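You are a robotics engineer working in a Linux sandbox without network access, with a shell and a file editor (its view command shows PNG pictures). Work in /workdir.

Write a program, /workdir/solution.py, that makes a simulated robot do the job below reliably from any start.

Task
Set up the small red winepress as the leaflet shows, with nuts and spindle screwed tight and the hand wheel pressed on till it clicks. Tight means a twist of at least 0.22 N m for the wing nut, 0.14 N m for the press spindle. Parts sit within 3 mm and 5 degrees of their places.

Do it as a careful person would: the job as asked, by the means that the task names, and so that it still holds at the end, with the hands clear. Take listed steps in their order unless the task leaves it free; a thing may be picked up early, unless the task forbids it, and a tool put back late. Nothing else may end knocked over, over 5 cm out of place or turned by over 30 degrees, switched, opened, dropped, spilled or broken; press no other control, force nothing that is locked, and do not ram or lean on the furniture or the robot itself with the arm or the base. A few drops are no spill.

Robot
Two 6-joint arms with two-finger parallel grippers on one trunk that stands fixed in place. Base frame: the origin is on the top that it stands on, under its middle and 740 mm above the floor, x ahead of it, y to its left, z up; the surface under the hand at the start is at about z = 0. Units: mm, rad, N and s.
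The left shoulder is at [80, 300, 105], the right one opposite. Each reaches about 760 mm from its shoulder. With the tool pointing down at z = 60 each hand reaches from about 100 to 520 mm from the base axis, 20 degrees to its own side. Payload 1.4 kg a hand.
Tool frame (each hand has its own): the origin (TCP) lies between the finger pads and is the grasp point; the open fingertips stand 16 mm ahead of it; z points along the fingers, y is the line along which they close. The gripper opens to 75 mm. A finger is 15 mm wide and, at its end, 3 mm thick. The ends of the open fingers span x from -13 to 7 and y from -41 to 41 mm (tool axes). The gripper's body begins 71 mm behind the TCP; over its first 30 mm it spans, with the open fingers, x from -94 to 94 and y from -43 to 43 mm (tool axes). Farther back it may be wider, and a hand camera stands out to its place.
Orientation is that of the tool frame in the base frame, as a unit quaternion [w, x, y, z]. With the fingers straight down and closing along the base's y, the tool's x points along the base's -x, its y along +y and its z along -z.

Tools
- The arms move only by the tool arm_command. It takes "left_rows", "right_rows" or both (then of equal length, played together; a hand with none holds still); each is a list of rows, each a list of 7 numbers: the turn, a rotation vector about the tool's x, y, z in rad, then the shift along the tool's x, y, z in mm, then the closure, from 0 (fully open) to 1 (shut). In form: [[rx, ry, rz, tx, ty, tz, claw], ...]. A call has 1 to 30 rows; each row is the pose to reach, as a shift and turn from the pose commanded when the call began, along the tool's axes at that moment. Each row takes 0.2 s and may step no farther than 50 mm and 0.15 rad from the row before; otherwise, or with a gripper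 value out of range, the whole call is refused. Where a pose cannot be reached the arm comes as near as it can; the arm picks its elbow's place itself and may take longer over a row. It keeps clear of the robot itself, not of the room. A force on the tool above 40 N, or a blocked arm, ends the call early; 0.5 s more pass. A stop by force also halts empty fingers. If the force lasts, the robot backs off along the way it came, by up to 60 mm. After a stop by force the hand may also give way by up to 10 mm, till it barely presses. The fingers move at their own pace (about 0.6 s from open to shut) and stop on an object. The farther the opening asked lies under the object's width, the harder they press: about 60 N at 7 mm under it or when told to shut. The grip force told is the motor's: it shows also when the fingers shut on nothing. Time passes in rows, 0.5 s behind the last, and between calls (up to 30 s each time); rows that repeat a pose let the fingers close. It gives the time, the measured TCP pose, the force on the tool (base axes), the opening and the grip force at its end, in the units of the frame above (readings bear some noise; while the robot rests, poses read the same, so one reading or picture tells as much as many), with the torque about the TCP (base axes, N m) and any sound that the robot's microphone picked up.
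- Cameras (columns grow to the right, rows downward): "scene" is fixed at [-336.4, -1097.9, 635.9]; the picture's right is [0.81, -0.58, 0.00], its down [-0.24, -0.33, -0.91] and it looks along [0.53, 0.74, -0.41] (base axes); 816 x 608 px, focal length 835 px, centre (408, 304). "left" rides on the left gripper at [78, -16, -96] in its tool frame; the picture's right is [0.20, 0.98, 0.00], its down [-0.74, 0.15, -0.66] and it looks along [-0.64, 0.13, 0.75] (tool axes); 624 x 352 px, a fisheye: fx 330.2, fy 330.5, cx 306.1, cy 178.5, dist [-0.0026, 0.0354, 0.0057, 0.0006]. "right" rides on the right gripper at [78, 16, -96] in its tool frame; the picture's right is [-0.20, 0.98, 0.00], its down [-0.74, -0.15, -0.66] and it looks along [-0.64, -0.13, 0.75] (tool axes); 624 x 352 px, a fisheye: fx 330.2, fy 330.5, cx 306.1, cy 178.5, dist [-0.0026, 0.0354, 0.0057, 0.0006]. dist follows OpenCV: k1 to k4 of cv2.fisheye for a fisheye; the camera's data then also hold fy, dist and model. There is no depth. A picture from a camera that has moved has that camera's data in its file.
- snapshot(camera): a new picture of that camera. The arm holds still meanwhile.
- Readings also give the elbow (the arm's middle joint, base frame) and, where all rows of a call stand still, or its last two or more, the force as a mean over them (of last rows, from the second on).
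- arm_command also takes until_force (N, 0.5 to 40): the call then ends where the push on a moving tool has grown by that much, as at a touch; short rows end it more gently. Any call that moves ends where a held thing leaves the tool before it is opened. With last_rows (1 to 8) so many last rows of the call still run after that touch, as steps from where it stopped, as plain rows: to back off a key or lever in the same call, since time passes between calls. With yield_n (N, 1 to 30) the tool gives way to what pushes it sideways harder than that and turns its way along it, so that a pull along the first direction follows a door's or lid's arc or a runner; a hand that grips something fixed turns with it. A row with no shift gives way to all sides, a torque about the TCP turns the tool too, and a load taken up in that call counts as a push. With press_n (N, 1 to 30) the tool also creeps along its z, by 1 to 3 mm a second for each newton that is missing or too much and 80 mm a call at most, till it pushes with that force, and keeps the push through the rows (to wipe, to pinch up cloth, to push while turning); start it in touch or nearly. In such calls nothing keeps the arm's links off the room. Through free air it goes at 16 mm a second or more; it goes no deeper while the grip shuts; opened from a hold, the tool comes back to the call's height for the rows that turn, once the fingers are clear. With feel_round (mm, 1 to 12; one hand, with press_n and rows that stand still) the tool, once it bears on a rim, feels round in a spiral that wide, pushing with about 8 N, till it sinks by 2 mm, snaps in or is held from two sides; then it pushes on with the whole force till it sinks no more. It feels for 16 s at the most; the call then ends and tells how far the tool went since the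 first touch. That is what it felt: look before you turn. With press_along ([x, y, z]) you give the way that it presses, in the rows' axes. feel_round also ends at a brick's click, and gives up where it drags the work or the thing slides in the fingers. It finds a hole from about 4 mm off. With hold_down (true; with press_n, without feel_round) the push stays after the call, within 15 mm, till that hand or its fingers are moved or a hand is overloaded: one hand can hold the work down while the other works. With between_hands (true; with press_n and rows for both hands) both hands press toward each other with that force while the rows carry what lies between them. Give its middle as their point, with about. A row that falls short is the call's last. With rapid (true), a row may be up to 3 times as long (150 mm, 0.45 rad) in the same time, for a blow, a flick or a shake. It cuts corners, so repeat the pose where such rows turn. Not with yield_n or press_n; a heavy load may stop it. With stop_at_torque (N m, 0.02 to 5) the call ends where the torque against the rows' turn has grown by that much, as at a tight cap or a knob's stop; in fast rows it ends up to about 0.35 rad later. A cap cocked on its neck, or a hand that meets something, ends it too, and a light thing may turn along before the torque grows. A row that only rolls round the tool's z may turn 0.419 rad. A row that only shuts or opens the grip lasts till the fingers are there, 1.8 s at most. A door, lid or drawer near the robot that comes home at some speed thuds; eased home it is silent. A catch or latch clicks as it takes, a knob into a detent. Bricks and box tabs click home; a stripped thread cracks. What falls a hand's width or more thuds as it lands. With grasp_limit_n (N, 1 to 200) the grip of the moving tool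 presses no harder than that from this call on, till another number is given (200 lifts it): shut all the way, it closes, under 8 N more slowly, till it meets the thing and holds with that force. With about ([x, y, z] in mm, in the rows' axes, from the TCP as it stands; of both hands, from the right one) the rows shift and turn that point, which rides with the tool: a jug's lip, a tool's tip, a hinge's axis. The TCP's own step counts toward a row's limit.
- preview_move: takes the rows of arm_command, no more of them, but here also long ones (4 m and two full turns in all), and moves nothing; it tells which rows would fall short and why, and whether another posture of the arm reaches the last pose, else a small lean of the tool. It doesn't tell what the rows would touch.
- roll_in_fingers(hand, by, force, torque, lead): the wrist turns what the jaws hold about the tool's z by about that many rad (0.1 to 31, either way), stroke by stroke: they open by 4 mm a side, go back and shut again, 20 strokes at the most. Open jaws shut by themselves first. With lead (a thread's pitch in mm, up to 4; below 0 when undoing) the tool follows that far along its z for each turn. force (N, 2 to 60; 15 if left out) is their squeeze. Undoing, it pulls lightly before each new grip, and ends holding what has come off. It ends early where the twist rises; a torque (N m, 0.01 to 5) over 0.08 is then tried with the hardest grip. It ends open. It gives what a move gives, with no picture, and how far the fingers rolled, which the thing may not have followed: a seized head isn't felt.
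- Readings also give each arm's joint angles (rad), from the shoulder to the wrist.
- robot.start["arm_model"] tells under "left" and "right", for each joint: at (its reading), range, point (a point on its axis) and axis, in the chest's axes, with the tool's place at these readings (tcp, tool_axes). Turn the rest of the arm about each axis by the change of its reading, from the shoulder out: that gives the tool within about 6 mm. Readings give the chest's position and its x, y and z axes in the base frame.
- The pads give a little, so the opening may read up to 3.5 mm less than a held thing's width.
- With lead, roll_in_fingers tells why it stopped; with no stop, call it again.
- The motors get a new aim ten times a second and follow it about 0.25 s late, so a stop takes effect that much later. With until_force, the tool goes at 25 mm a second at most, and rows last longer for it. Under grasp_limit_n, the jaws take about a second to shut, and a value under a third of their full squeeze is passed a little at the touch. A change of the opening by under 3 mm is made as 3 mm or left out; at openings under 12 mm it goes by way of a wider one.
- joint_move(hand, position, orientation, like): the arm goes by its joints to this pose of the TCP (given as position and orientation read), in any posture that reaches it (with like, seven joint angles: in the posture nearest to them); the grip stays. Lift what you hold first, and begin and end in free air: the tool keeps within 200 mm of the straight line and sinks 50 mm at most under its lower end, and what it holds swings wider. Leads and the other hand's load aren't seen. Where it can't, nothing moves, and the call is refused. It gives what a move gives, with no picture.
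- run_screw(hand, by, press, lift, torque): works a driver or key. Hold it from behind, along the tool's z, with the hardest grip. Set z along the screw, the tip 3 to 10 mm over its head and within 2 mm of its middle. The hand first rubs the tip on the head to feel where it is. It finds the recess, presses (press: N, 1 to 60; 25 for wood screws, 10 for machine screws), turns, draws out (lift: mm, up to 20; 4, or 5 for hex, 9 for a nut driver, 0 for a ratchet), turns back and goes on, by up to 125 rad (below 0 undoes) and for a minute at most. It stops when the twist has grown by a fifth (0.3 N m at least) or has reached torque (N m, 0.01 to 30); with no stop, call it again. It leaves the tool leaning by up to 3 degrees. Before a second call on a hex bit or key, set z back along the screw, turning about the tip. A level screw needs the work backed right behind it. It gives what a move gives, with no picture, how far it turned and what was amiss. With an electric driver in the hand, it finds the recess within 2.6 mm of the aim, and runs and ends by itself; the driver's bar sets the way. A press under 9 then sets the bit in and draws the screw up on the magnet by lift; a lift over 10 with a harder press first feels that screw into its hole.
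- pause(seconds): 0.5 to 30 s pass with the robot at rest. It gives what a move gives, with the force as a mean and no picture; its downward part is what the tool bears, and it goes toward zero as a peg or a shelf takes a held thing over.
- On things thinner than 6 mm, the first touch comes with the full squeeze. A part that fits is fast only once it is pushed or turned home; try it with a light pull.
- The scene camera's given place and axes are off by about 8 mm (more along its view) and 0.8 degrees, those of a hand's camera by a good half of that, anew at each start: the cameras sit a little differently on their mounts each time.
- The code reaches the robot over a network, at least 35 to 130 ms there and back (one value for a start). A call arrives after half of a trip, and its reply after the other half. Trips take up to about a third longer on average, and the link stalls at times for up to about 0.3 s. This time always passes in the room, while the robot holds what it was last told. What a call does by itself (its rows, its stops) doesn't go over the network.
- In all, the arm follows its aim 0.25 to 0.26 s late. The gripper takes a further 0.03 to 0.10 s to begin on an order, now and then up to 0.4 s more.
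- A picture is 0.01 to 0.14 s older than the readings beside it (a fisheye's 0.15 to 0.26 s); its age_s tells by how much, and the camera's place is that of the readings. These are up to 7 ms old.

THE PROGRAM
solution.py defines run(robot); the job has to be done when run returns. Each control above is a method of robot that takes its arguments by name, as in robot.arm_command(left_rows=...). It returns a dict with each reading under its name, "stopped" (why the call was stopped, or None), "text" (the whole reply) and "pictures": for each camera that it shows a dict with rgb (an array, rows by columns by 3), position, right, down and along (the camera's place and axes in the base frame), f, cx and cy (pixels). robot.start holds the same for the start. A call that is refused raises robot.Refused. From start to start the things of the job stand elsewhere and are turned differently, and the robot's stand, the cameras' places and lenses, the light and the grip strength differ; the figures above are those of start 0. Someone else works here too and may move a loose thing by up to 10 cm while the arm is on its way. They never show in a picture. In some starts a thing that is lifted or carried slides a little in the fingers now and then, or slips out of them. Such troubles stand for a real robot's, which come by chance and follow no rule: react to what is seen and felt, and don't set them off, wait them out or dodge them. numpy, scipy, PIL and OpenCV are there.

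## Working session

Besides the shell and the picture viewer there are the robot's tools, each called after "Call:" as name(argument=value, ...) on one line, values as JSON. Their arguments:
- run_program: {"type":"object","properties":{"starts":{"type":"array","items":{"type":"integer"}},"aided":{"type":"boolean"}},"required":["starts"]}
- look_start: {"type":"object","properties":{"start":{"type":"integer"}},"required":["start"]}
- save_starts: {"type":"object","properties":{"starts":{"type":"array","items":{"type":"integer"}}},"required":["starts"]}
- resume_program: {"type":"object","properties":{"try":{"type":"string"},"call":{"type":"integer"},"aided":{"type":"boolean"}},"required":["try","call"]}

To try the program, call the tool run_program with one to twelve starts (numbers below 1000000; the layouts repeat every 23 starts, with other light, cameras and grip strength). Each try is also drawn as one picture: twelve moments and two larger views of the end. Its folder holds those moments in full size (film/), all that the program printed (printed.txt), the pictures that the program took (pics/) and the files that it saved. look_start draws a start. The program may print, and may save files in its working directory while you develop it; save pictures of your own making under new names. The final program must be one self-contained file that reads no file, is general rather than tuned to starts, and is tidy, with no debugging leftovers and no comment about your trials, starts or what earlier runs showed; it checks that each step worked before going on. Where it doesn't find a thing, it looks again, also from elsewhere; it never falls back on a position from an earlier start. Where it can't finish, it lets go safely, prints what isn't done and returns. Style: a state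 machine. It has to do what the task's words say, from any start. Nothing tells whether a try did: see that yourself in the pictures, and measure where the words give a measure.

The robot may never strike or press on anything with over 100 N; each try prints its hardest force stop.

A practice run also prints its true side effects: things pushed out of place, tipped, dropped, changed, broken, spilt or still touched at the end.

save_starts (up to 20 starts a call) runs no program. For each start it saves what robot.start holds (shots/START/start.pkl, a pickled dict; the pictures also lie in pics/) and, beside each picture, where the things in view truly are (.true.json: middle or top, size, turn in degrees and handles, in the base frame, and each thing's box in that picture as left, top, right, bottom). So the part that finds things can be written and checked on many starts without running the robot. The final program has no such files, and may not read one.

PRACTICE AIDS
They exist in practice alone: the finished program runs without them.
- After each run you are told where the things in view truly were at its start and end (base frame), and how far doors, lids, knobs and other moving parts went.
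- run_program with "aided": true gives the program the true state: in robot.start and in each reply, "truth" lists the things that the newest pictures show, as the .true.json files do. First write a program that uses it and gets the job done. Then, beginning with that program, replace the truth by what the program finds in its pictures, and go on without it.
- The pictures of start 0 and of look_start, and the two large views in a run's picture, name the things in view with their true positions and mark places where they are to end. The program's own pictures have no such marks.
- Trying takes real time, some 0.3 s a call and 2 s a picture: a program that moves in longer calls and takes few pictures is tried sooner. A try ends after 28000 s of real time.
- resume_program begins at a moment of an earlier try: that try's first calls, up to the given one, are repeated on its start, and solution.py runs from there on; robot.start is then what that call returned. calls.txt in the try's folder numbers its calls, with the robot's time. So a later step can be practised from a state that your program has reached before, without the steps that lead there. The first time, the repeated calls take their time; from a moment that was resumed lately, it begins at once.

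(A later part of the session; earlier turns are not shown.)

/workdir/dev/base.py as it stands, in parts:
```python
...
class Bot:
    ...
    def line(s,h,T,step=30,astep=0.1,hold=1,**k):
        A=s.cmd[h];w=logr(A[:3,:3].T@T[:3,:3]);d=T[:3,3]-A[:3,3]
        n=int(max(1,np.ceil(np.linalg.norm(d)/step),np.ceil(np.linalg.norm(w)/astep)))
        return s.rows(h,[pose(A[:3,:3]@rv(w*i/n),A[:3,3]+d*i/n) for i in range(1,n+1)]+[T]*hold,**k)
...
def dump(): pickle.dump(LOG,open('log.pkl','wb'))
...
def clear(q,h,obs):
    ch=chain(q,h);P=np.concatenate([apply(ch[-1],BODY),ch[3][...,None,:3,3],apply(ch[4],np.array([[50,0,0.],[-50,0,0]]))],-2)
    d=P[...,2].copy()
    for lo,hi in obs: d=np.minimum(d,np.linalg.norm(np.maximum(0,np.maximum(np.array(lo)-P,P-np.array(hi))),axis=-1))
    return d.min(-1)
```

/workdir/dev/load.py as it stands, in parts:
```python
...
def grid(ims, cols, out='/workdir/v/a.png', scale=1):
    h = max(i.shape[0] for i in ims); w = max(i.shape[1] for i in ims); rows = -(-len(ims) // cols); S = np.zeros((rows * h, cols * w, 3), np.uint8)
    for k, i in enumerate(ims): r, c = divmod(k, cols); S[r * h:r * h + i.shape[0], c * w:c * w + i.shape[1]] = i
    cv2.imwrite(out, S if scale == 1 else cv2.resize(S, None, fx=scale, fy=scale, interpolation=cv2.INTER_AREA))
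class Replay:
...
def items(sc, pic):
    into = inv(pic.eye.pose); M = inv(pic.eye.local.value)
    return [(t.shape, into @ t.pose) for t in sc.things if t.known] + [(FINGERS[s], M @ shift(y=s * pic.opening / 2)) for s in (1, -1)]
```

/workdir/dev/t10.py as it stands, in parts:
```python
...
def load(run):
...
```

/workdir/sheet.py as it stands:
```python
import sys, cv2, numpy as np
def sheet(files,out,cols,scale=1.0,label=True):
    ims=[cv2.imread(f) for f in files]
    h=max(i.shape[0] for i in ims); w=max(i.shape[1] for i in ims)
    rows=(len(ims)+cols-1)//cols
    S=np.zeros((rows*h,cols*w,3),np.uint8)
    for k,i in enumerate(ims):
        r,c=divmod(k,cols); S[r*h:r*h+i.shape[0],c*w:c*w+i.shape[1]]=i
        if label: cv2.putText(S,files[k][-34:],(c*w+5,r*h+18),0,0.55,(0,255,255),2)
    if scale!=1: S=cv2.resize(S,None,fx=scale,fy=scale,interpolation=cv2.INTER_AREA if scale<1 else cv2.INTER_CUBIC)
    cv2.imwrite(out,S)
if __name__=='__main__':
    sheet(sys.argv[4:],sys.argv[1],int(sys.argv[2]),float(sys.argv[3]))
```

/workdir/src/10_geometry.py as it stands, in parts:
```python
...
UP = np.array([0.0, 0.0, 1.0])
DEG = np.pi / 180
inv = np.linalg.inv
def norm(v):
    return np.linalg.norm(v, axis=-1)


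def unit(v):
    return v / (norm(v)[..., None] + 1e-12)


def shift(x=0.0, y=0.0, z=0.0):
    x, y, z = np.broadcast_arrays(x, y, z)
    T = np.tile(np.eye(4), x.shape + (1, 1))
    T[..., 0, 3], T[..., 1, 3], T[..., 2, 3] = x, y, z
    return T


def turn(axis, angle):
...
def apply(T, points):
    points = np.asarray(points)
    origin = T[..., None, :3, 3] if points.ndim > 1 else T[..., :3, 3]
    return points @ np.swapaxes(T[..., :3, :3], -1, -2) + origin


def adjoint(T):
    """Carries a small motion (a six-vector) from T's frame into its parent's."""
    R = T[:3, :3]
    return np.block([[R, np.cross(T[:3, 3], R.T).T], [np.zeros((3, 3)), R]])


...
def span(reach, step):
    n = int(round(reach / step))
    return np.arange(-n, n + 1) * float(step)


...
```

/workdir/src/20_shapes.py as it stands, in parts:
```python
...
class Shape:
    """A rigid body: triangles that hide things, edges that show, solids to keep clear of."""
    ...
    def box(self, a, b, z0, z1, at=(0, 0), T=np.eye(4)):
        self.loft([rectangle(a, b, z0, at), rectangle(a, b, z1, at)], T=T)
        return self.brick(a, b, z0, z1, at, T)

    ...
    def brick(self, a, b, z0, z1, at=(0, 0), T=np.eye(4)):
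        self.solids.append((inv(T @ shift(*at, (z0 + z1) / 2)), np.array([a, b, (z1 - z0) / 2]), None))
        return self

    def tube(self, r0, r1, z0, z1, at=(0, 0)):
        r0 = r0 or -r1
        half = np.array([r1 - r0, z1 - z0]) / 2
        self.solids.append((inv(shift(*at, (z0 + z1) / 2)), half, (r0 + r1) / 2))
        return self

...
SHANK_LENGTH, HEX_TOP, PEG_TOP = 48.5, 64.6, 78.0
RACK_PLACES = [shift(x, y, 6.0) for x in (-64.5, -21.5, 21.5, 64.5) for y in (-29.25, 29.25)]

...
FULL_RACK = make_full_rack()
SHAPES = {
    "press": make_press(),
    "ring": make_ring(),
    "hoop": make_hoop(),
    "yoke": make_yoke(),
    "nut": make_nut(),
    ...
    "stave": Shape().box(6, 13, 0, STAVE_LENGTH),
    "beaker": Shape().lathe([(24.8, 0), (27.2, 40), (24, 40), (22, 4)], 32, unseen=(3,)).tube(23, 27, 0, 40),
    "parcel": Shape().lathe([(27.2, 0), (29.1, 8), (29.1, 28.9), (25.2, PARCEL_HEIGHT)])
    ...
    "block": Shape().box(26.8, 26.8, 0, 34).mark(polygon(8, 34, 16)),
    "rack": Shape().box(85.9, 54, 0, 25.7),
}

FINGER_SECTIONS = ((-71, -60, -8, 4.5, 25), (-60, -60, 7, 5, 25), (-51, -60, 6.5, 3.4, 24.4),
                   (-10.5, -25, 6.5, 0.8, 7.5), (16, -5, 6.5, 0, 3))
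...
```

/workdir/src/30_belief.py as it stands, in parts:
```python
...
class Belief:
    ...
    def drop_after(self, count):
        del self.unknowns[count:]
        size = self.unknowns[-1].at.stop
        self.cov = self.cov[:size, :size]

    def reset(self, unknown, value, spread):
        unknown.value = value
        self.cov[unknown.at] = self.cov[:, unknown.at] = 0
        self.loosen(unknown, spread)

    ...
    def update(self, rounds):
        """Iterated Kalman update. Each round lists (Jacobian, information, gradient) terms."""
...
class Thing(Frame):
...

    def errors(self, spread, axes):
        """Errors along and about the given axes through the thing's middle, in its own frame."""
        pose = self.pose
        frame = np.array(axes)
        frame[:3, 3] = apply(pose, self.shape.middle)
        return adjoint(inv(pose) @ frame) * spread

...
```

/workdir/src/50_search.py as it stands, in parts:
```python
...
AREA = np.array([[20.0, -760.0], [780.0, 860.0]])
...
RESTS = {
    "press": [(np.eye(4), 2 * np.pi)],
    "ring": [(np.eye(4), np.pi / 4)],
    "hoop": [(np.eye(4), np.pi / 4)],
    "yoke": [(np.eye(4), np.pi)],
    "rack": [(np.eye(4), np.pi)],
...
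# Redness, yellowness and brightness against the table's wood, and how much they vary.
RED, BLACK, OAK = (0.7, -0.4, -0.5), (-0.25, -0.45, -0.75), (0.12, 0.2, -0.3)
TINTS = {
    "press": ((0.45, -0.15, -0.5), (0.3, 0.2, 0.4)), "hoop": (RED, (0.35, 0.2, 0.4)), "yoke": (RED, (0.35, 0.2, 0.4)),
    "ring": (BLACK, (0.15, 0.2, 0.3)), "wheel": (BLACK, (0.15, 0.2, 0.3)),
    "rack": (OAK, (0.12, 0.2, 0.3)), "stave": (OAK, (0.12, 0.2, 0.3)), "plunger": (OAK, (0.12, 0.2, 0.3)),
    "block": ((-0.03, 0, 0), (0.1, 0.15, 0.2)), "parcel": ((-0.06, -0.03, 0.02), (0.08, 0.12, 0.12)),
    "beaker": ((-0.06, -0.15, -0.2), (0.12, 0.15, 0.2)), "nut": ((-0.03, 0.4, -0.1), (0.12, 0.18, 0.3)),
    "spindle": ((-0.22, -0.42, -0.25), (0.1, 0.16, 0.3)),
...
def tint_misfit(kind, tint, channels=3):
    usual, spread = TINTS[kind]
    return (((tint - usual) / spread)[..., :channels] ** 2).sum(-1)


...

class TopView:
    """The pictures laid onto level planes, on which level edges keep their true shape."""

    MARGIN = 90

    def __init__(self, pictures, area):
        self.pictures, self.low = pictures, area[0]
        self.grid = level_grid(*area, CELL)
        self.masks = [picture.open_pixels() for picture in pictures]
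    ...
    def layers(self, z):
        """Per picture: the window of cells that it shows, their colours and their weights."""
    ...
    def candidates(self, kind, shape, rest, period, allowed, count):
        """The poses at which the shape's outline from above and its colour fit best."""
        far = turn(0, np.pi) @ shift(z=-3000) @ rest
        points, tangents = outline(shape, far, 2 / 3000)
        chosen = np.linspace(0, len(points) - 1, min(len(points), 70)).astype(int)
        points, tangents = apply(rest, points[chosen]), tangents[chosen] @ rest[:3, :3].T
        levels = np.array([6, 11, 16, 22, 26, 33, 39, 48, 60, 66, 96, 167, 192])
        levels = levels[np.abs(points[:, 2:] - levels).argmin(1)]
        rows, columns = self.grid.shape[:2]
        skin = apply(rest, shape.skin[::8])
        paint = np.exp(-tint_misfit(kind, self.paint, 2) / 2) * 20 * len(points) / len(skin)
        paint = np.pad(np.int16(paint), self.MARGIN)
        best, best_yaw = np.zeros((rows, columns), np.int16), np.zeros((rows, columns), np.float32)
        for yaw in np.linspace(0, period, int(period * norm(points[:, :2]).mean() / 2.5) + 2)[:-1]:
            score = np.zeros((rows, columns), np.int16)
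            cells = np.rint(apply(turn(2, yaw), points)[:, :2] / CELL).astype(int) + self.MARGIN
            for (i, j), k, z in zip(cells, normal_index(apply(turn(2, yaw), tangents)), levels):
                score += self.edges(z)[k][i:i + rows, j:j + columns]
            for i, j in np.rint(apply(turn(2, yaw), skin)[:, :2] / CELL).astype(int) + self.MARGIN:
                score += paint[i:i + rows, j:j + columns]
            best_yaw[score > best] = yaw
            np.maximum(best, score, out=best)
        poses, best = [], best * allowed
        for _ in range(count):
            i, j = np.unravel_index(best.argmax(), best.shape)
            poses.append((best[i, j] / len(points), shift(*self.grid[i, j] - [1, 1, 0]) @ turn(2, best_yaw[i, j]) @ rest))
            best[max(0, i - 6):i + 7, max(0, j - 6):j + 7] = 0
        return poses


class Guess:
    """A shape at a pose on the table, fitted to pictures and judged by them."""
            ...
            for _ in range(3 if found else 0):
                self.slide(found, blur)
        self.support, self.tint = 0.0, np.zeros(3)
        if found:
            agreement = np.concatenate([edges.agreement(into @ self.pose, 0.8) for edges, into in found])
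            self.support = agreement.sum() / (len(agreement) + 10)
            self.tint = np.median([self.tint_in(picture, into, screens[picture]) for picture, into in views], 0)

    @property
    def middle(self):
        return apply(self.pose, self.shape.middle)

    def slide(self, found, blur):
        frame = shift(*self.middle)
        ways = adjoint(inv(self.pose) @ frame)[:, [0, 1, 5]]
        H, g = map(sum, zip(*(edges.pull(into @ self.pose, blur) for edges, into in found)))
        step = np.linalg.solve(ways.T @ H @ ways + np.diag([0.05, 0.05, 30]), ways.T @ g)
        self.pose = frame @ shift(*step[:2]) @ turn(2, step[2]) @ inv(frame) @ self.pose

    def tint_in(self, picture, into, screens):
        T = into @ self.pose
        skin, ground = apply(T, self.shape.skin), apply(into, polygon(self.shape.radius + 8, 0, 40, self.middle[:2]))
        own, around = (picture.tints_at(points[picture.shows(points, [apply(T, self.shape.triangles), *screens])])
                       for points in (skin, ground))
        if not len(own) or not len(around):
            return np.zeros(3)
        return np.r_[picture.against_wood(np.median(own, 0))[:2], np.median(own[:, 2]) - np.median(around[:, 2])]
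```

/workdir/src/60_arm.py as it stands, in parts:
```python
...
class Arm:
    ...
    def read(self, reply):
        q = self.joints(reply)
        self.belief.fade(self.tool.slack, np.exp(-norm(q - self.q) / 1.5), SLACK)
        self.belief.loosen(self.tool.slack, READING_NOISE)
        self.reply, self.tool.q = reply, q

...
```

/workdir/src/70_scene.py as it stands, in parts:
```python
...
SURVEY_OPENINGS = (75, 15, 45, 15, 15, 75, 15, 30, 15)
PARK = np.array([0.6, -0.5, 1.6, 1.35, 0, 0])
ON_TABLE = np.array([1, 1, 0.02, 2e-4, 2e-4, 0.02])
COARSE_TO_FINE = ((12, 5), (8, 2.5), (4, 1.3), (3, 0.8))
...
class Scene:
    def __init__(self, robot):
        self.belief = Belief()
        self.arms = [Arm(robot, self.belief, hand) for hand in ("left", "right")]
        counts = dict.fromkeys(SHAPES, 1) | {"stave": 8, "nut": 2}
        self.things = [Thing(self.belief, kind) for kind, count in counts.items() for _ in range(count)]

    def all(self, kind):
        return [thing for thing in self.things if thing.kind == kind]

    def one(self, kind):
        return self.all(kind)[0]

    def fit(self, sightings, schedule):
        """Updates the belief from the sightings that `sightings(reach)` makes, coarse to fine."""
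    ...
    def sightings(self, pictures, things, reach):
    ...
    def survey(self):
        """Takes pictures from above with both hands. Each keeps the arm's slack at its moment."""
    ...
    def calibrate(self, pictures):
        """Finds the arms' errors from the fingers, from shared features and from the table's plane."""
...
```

View /workdir/v/a.png

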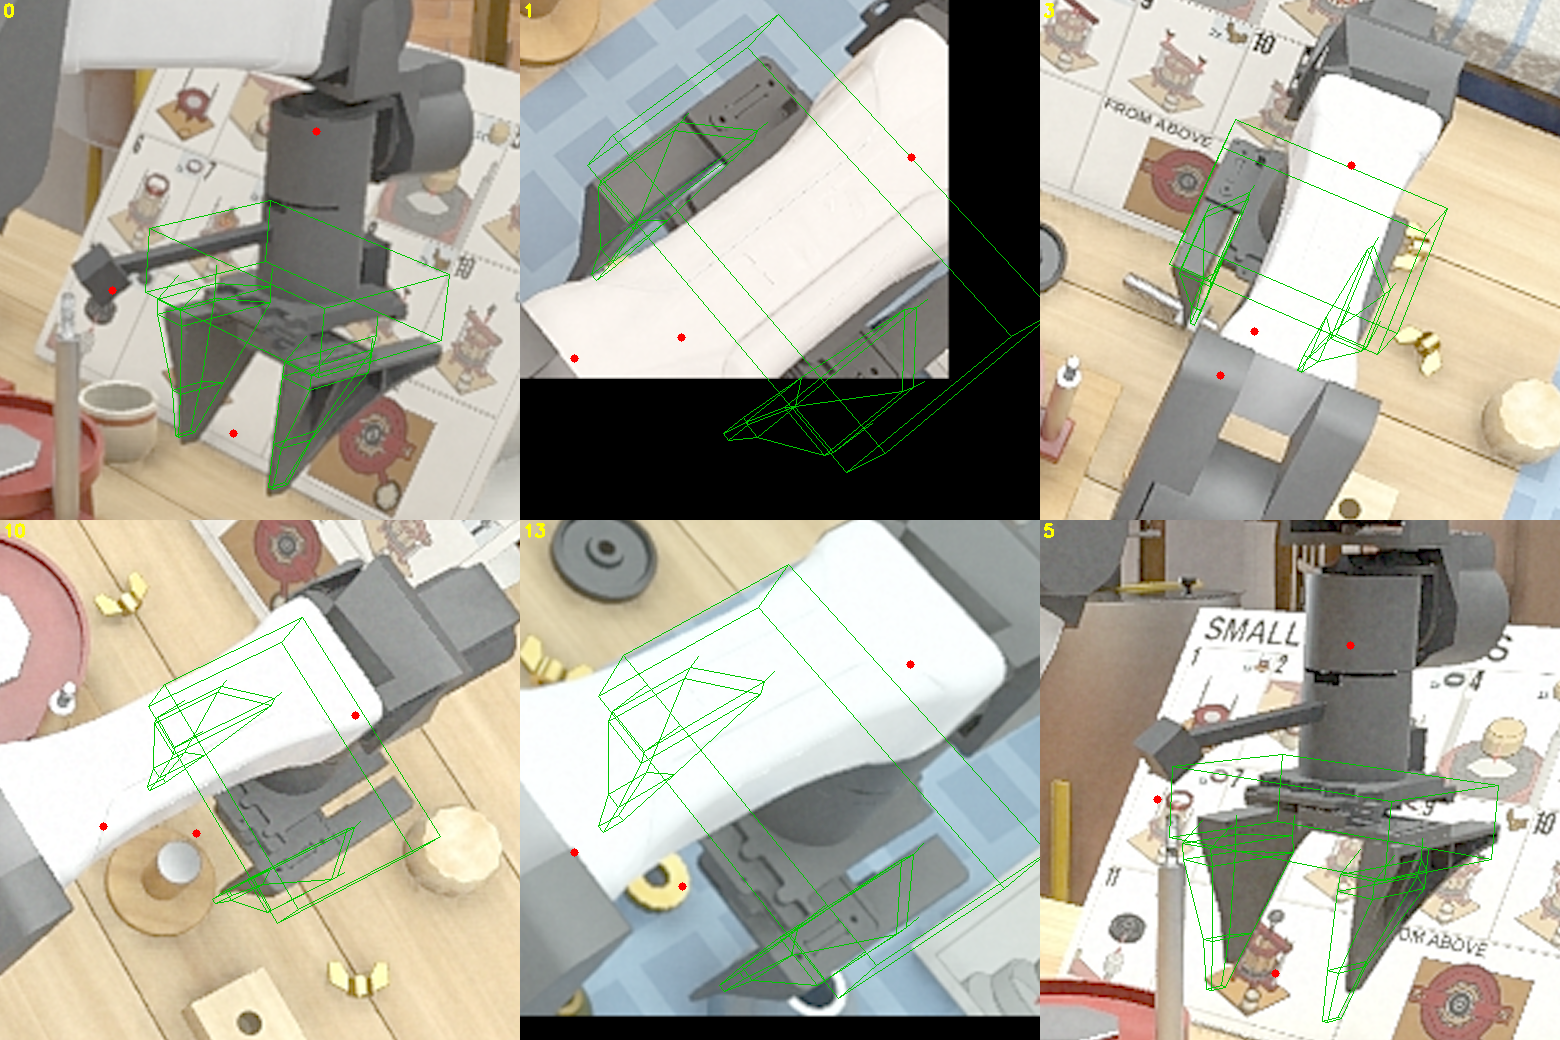

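```bash
cd /workdir; python3 - <<'EOF'
import re
def sub(f,a,b,n=1):
    s=open(f).read(); assert s.count(a)>=1,(f,a); open(f,'w').write(s.replace(a,b,n))
f='src/20_shapes.py'
sub(f,'unseen=(3,)).tube(23, 27, 0, 40),','unseen=(3,)).tube(0, 26.5, 0, 40),')
sub(f,'''    "rack": Shape().box(85.9, 54, 0, 25.7),
}
''','''    "rack": Shape().box(85.9, 54, 0, 25.7),
    "leaflet": Shape().box(168, 211, -3, 0, (168, 0), LEAFLET_LEAN).brick(168, 211, -40, 0, (168, 0), LEAFLET_LEAN),
}
''')
sub(f,'RACK_PLACES = [','LEAFLET_LEAN = turn(1, -60 * DEG)\nRACK_PLACES = [')
s=open(f).read()
s+='''

def make_finger_balls():
    """Balls (x, y, z, radius) on the faces of the finger on the +y side, with the gripper shut."""
    sections = np.array(FINGER_SECTIONS)
    balls = []
    for z in (16, 10, 3, -4, -11, -20, -30, -40, -51, -61, -70):
        _, _, front, inner, outer = (np.interp(z, sections[:, 0], column) for column in sections.T)
        back = np.interp(z, (-68, -10.5, 16), (-94, -25, -5))
        for x in np.linspace(back, front, int((front - back) / 11) + 2):
            balls += [(x, y, z, max(0, -z) / 30) for y in (inner, outer)]
    return np.array(balls)


FINGER_BALLS = make_finger_balls()
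HAND_BALLS = np.array([(x, y, -80, 17) for x in (-76, -44, -12) for y in (-30, 0, 30)]
                      + [(-44, 0, z, 38) for z in (-110, -140, -170)] + [(20, 0, -118, 14), (50, 0, -108, 14)])
CAMERA_BALL = np.array([82, -16, -101, 23])
LINK_BALLS = {1: np.array([(0, 0, z, 48) for z in (130, 200, 264)]),
              2: np.array([(-30, 0, 25, 48)] + [(-60, 0, z, 36) for z in (70, 115, 160, 205)]),
              3: np.array([(0, 0, 0, 48), (-30, 0, 40, 42), (-58, 0, 74, 42)])}
UPPER_ARM = Shape().tube(0, 46, 0, 280)
STAND = Shape().tube(0, 52, 0, 800)
for base_y in (-300, 300):
    STAND.tube(0, 52, 0, 150, (60, base_y)).brick(38, 102, 0, 10, (50, base_y))
'''
open(f,'w').write(s)

f='src/30_belief.py'
s=open(f).read()
i=s.index('    def errors(self, spread, axes):')
s=s[:i]+'''    @property
    def middle(self):
        return apply(self.pose, self.shape.middle)

    def errors(self, spread, frame):
        """Errors along and about a frame's axes (else the world's, through the middle) in the thing's own."""
        return adjoint(inv(self.pose) @ (shift(*self.middle) if frame is None else frame)) * spread

    def put(self, pose, spread, parent=None, frame=None):
        self.parent, self.known = parent, True
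        self.local.value = inv(parent.pose) @ pose if parent else pose
        self.belief.reset(self.local, self.local.value, self.errors(spread, frame))

    def loosen(self, spread, frame=None):
        self.belief.loosen(self.local, self.errors(spread, frame))
'''
open(f,'w').write(s)

f='src/50_search.py'
sub(f,'''    "press": ((0.45, -0.15, -0.5), (0.3, 0.2, 0.4)), "hoop": (RED, (0.35, 0.2, 0.4)), "yoke": (RED, (0.35, 0.2, 0.4)),
    "ring": (BLACK, (0.15, 0.2, 0.3)), "wheel": (BLACK, (0.15, 0.2, 0.3)),''','''    "press": ((0.25, -0.05, -0.5), (0.3, 0.2, 0.4)), "hoop": (RED, (0.35, 0.25, 0.4)), "yoke": (RED, (0.35, 0.25, 0.4)),
    "ring": (BLACK, (0.15, 0.2, 0.3)), "wheel": (BLACK, (0.15, 0.2, 0.3)),''')
sub(f,'RED, BLACK, OAK = (0.7, -0.4, -0.5), (-0.25, -0.45, -0.75), (0.12, 0.2, -0.3)','RED, BLACK, OAK = (0.8, -0.3, -0.5), (-0.29, -0.5, -0.72), (0.12, 0.2, -0.35)')
sub(f,'"beaker": ((-0.06, -0.15, -0.2)','"beaker": ((-0.14, -0.24, -0.2)')
sub(f,'''            poses.append((best[i, j] / len(points), shift(*self.grid[i, j] - [1, 1, 0]) @ turn(2, best_yaw[i, j]) @ rest))
''','''            poses.append(shift(*self.grid[i, j] - [1, 1, 0]) @ turn(2, best_yaw[i, j]) @ rest)
''')
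sub(f,'''class TopView:''','''def find_leaflet(points):
    """The pose of the leaning sheet on which the most features lie."""
    points = points[(points[:, 2] > 15) & (points[:, 0] < AREA[1, 0] - 40)]
    best, pose = 40, None
    for yaw in span(15, 0.5) * DEG:
        sheet = apply(inv(turn(2, yaw) @ LEAFLET_LEAN), points)
        for level in sheet[:40 * (len(sheet) // 40):len(sheet) // 40 or 1, 2]:
            across = np.sort(sheet[np.abs(sheet[:, 2] - level) < 2.5, 1])
            ends = np.searchsorted(across, across + 410)
            first = (ends - np.arange(len(ends))).argmax()
            if ends[first] - first > best:
                best, middle = ends[first] - first, np.percentile(across[first:ends[first]], [0.5, 99.5]).mean()
                pose = turn(2, yaw) @ shift(level / LEAFLET_LEAN[0, 2], middle)
    return pose


class Bench:
    """The bare wood. Past its rim other things may stand, the taller the farther out."""

    def __init__(self, top):
        wood = np.uint8((np.abs(top.paint[..., :2]) < [0.15, 0.2]).all(-1))
        _, labels, stats, _ = cv2.connectedComponentsWithStats(cv2.morphologyEx(wood, cv2.MORPH_OPEN, np.ones((9, 9))))
        hull = cv2.convexHull(np.float32(top.grid[labels == 1 + stats[1:, cv2.CC_STAT_AREA].argmax(), :2]))
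        corners = cv2.approxPolyDP(hull, 6, True)[:, 0]
        self.inward = unit(np.roll(corners, -1, 0) - corners)[:, ::-1] * [-1, 1]
        self.rim = (self.inward * corners).sum(1)

    def inset(self, points):
        return (points[..., :2] @ self.inward.T - self.rim).min(-1)

    def height(self, points):
        return np.clip(-0.6 * (self.inset(points) + 15), 0, 130)


class TopView:''')
sub(f,'''    @property
    def middle(self):
        return apply(self.pose, self.shape.middle)
''','''    @property
    def middle(self):
        return apply(self.pose, self.shape.middle)

    @property
    def merit(self):
        return self.support - 0.02 * tint_misfit(self.kind, self.tint)
''')

f='src/70_scene.py'
sub(f,'PARK = np.array([0.6, -0.5, 1.6, 1.35, 0, 0])','PARK = np.array([0.6, -0.5, 1.6, 1.35, 0, 0])\nFINDING_ORDER = ("press", "ring", "hoop", "yoke", "rack", "block", "plunger", "wheel", "beaker", "parcel", "spindle", "nut")')
sub(f,'''for kind, count in counts.items() for _ in range(count)]
''','''for kind, count in counts.items() for _ in range(count)]
        self.press, self.bench = self.one("press"), None
''')
s=open(f).read()
s+='''
    def take_stock(self):
        """Surveys the table, calibrates both arms and finds the things."""
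        lasting = len(self.belief.unknowns)
        pictures = self.survey()
        overlaps = self.calibrate(pictures)
        top = TopView(pictures, AREA)
        self.bench = Bench(top)
        sheet = find_leaflet(np.concatenate([overlap.points() for overlap in overlaps]))
        if sheet is not None:
            self.one("leaflet").put(sheet, ON_TABLE * [2, 2, 1, 1, 1, 0.5])
        for kind in FINDING_ORDER:
            for thing in self.all(kind):
                self.locate(thing, top, RESTS[kind][:1])
        self.fit(lambda reach: self.sightings(pictures, self.parts(), reach), COARSE_TO_FINE[2:])
        self.belief.drop_after(lasting)

    def parts(self):
        return [thing for thing in self.things if thing.known and thing.kind != "leaflet"]

    def locate(self, thing, top, rests):
        """Looks for a thing wherever the table is free, and tells whether it was found."""
        thing.known = False
        shape = FULL_RACK if thing.kind == "rack" and not self.one("stave").known else thing.shape
        allowed = (self.bench.inset(top.grid) > -12) & (self.distance(top.grid + 4 * UP, 10) > 3)
        screens = {picture: [picture.gripper] for picture in top.pictures}
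        guesses = [Guess(thing.kind, shape, pose, top.pictures, screens) for rest in rests
                   for pose in top.candidates(thing.kind, shape, *rest, allowed, 3 if shape.radius > 50 else 8)]
        guesses = [guess for guess in guesses if self.distance(apply(guess.pose, shape.skin), 0).min() > -5]
        best = max(guesses, key=lambda guess: guess.merit, default=None)
        if best and best.merit > 0.12:
            thing.put(best.pose, 2 * ON_TABLE)
            for stave, place in zip(self.all("stave"), RACK_PLACES if shape is FULL_RACK else ()):
                stave.put(best.pose @ place, [0.4, 0.4, 0.1, 0.002, 0.002, 0.01], thing)
        return thing.known

    def distance(self, points, enough, but=()):
        """The distance of points from the things and the robot's stand, exact up to `enough`."""
        nearest = np.full(points.shape[:-1], float(enough))
        solids = [(thing.shape, thing.pose) for thing in self.things if thing.known and thing not in but]
        for shape, pose in solids:
            offsets = points - apply(pose, shape.middle)
            near = np.einsum("...i,...i", offsets, offsets) < (shape.radius + enough) ** 2
            if near.any():
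                nearest[near] = np.minimum(nearest[near], shape.distance(apply(inv(pose), points[near])))
        near = points[..., 0] < 115 + enough
        nearest[near] = np.minimum(nearest[near], STAND.distance(points[near]))
        return nearest
'''
open(f,'w').write(s)
EOF
cat > dev/t17.py <<'EOF'
exec(open('/workdir/dev/load.py').read())
_loc=Scene.locate;_G=Guess.__init__;ALL=[]
def gi(s,*a): _G(s,*a);ALL.append(s)
Guess.__init__=gi
def loc(s,t,top,rests):
    ALL.clear();r=_loc(s,t,top,rests);s.top=top
    L=sorted(ALL,key=lambda g:-g.merit);LOG.append(f"{t.kind[:4]} {L[0].merit:.2f}/{max([g.merit for g in L if norm(g.middle-L[0].middle)>25]+[-1]):.2f}"+('' if r else ' MISSING'));return r
Scene.locate=loc
for run in sys.argv[1:]:
    LOG=[];r=Replay(run);sc=Scene(r);t0=time.time();sc.take_stock();top=sc.top;del sc.top
    print(run,f'{time.time()-t0:.0f}s',', '.join(LOG))
    tot=np.zeros(top.grid.shape[:2]+(4,),np.float32)+1e-3
    for p,w,c,wt in top.layers(0): tot[w]+=np.dstack([c*wt[...,None]**3,wt**3])
    im=np.uint8((tot[...,:3]/tot[...,3:]).clip(0,255));im[np.abs(sc.bench.inset(top.grid))<1.2]=(255,0,255);im=im[::-1,::-1,::-1].copy()
    px=lambda P:(int((AREA[1,1]-P[1])/2),int((AREA[1,0]-P[0])/2))
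    for t in sc.things:
        if t.known:
            for a,b in apply(t.pose,t.shape.ends.reshape(-1,3)).reshape(-1,2,3): cv2.line(im,px(a),px(b),(0,200,0),1)
    cv2.imwrite(f'/tmp/top_{run}.png',im); save(sc,f'/workdir/v/{run}.scene')
EOF
cat > dev/keep.py <<'EOF'
import pickle, io
def _names():
    g = globals(); m = {id(v): ('g', k) for k, v in g.items() if isinstance(v, (type, Shape))}
    m.update({id(v): ('s', k) for k, v in SHAPES.items()})
    m.update({id(v): ('p', k) for k, v in g.get('PARTS', {}).items()}); return m
def save(obj, path):
    m = _names()
    class P(pickle.Pickler):
        def persistent_id(s, o):
            if type(o).__name__ in ('Recorder', 'Replay', 'Fake') : return ('r', 0)
            return m.get(id(o))
    with open(path, 'wb') as f: P(f).dump(obj)
def restore(path, robot=None):
    class U(pickle.Unpickler):
        def persistent_load(s, p): return robot if p[0] == 'r' else {'g': globals(), 's': SHAPES, 'p': globals().get('PARTS')}[p[0]][p[1]]
    with open(path, 'rb') as f: return U(f).load()
EOF
echo "exec(open('/workdir/dev/keep.py').read())" >> dev/load.py
export OMP_NUM_THREADS=1 OPENBLAS_NUM_THREADS=1
python3 dev/t17.py 008_start1 008_start10 008_start13 & python3 dev/t17.py 008_start14 008_start21 008_start40; wait
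python3 sheet.py v/a.png 2 1 /tmp/top_008*.png
```

```text
008_start14 26s pres 0.60/0.07, ring 0.57/-0.05, hoop 0.79/0.36, yoke 0.72/-1.00, rack 0.56/0.40, bloc 0.71/0.33, plun 0.70/0.10, whee 0.70/-0.01, beak 0.43/0.20, parc 0.51/0.19, spin 0.25/0.16, nut 0.43/0.30, nut 0.30/0.08
008_start21 25s pres 0.44/0.06, ring 0.60/-0.03, hoop 0.75/0.32, yoke 0.64/-1.00, rack 0.54/0.38, bloc 0.58/0.22, plun 0.51/0.09, whee 0.60/0.12, beak 0.44/0.24, parc 0.42/0.12, spin 0.38/0.13, nut 0.53/0.48, nut 0.48/0.15
008_start40 24s pres 0.53/0.08, ring 0.64/-0.06, hoop 0.72/-1.00, yoke 0.47/-1.00, rack 0.46/0.32, bloc 0.57/0.20, plun 0.73/0.11, whee 0.63/0.12, beak 0.50/0.22, parc 0.35/0.15, spin 0.26/0.10, nut 0.49/0.35, nut 0.35/0.13
008_start1 26s pres 0.53/0.06, ring 0.56/-0.05, hoop 0.79/0.37, yoke 0.69/-1.00, rack 0.56/0.38, bloc 0.62/0.21, plun 0.60/0.03, whee 0.60/-0.02, beak 0.53/0.17, parc 0.41/0.14, spin 0.24/0.19, nut 0.47/0.36, nut 0.36/0.05
008_start10 25s pres 0.46/0.06, ring 0.59/-0.02, hoop 0.81/0.28, yoke 0.70/0.50, rack 0.42/0.26, bloc 0.70/0.26, plun 0.59/0.08, whee 0.70/0.15, beak 0.45/0.23, parc 0.43/0.13, spin 0.24/0.16, nut 0.40/0.16, nut 0.16/0.16
008_start13 24s pres 0.58/0.05, ring 0.50/-0.05, hoop 0.59/0.35, yoke 0.71/-1.00, rack 0.39/0.30, bloc 0.68/0.31, plun 0.63/0.08, whee 0.60/-0.01, beak 0.67/0.19, parc 0.38/0.15, spin 0.21/0.18, nut 0.38/0.34, nut 0.34/0.14
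```

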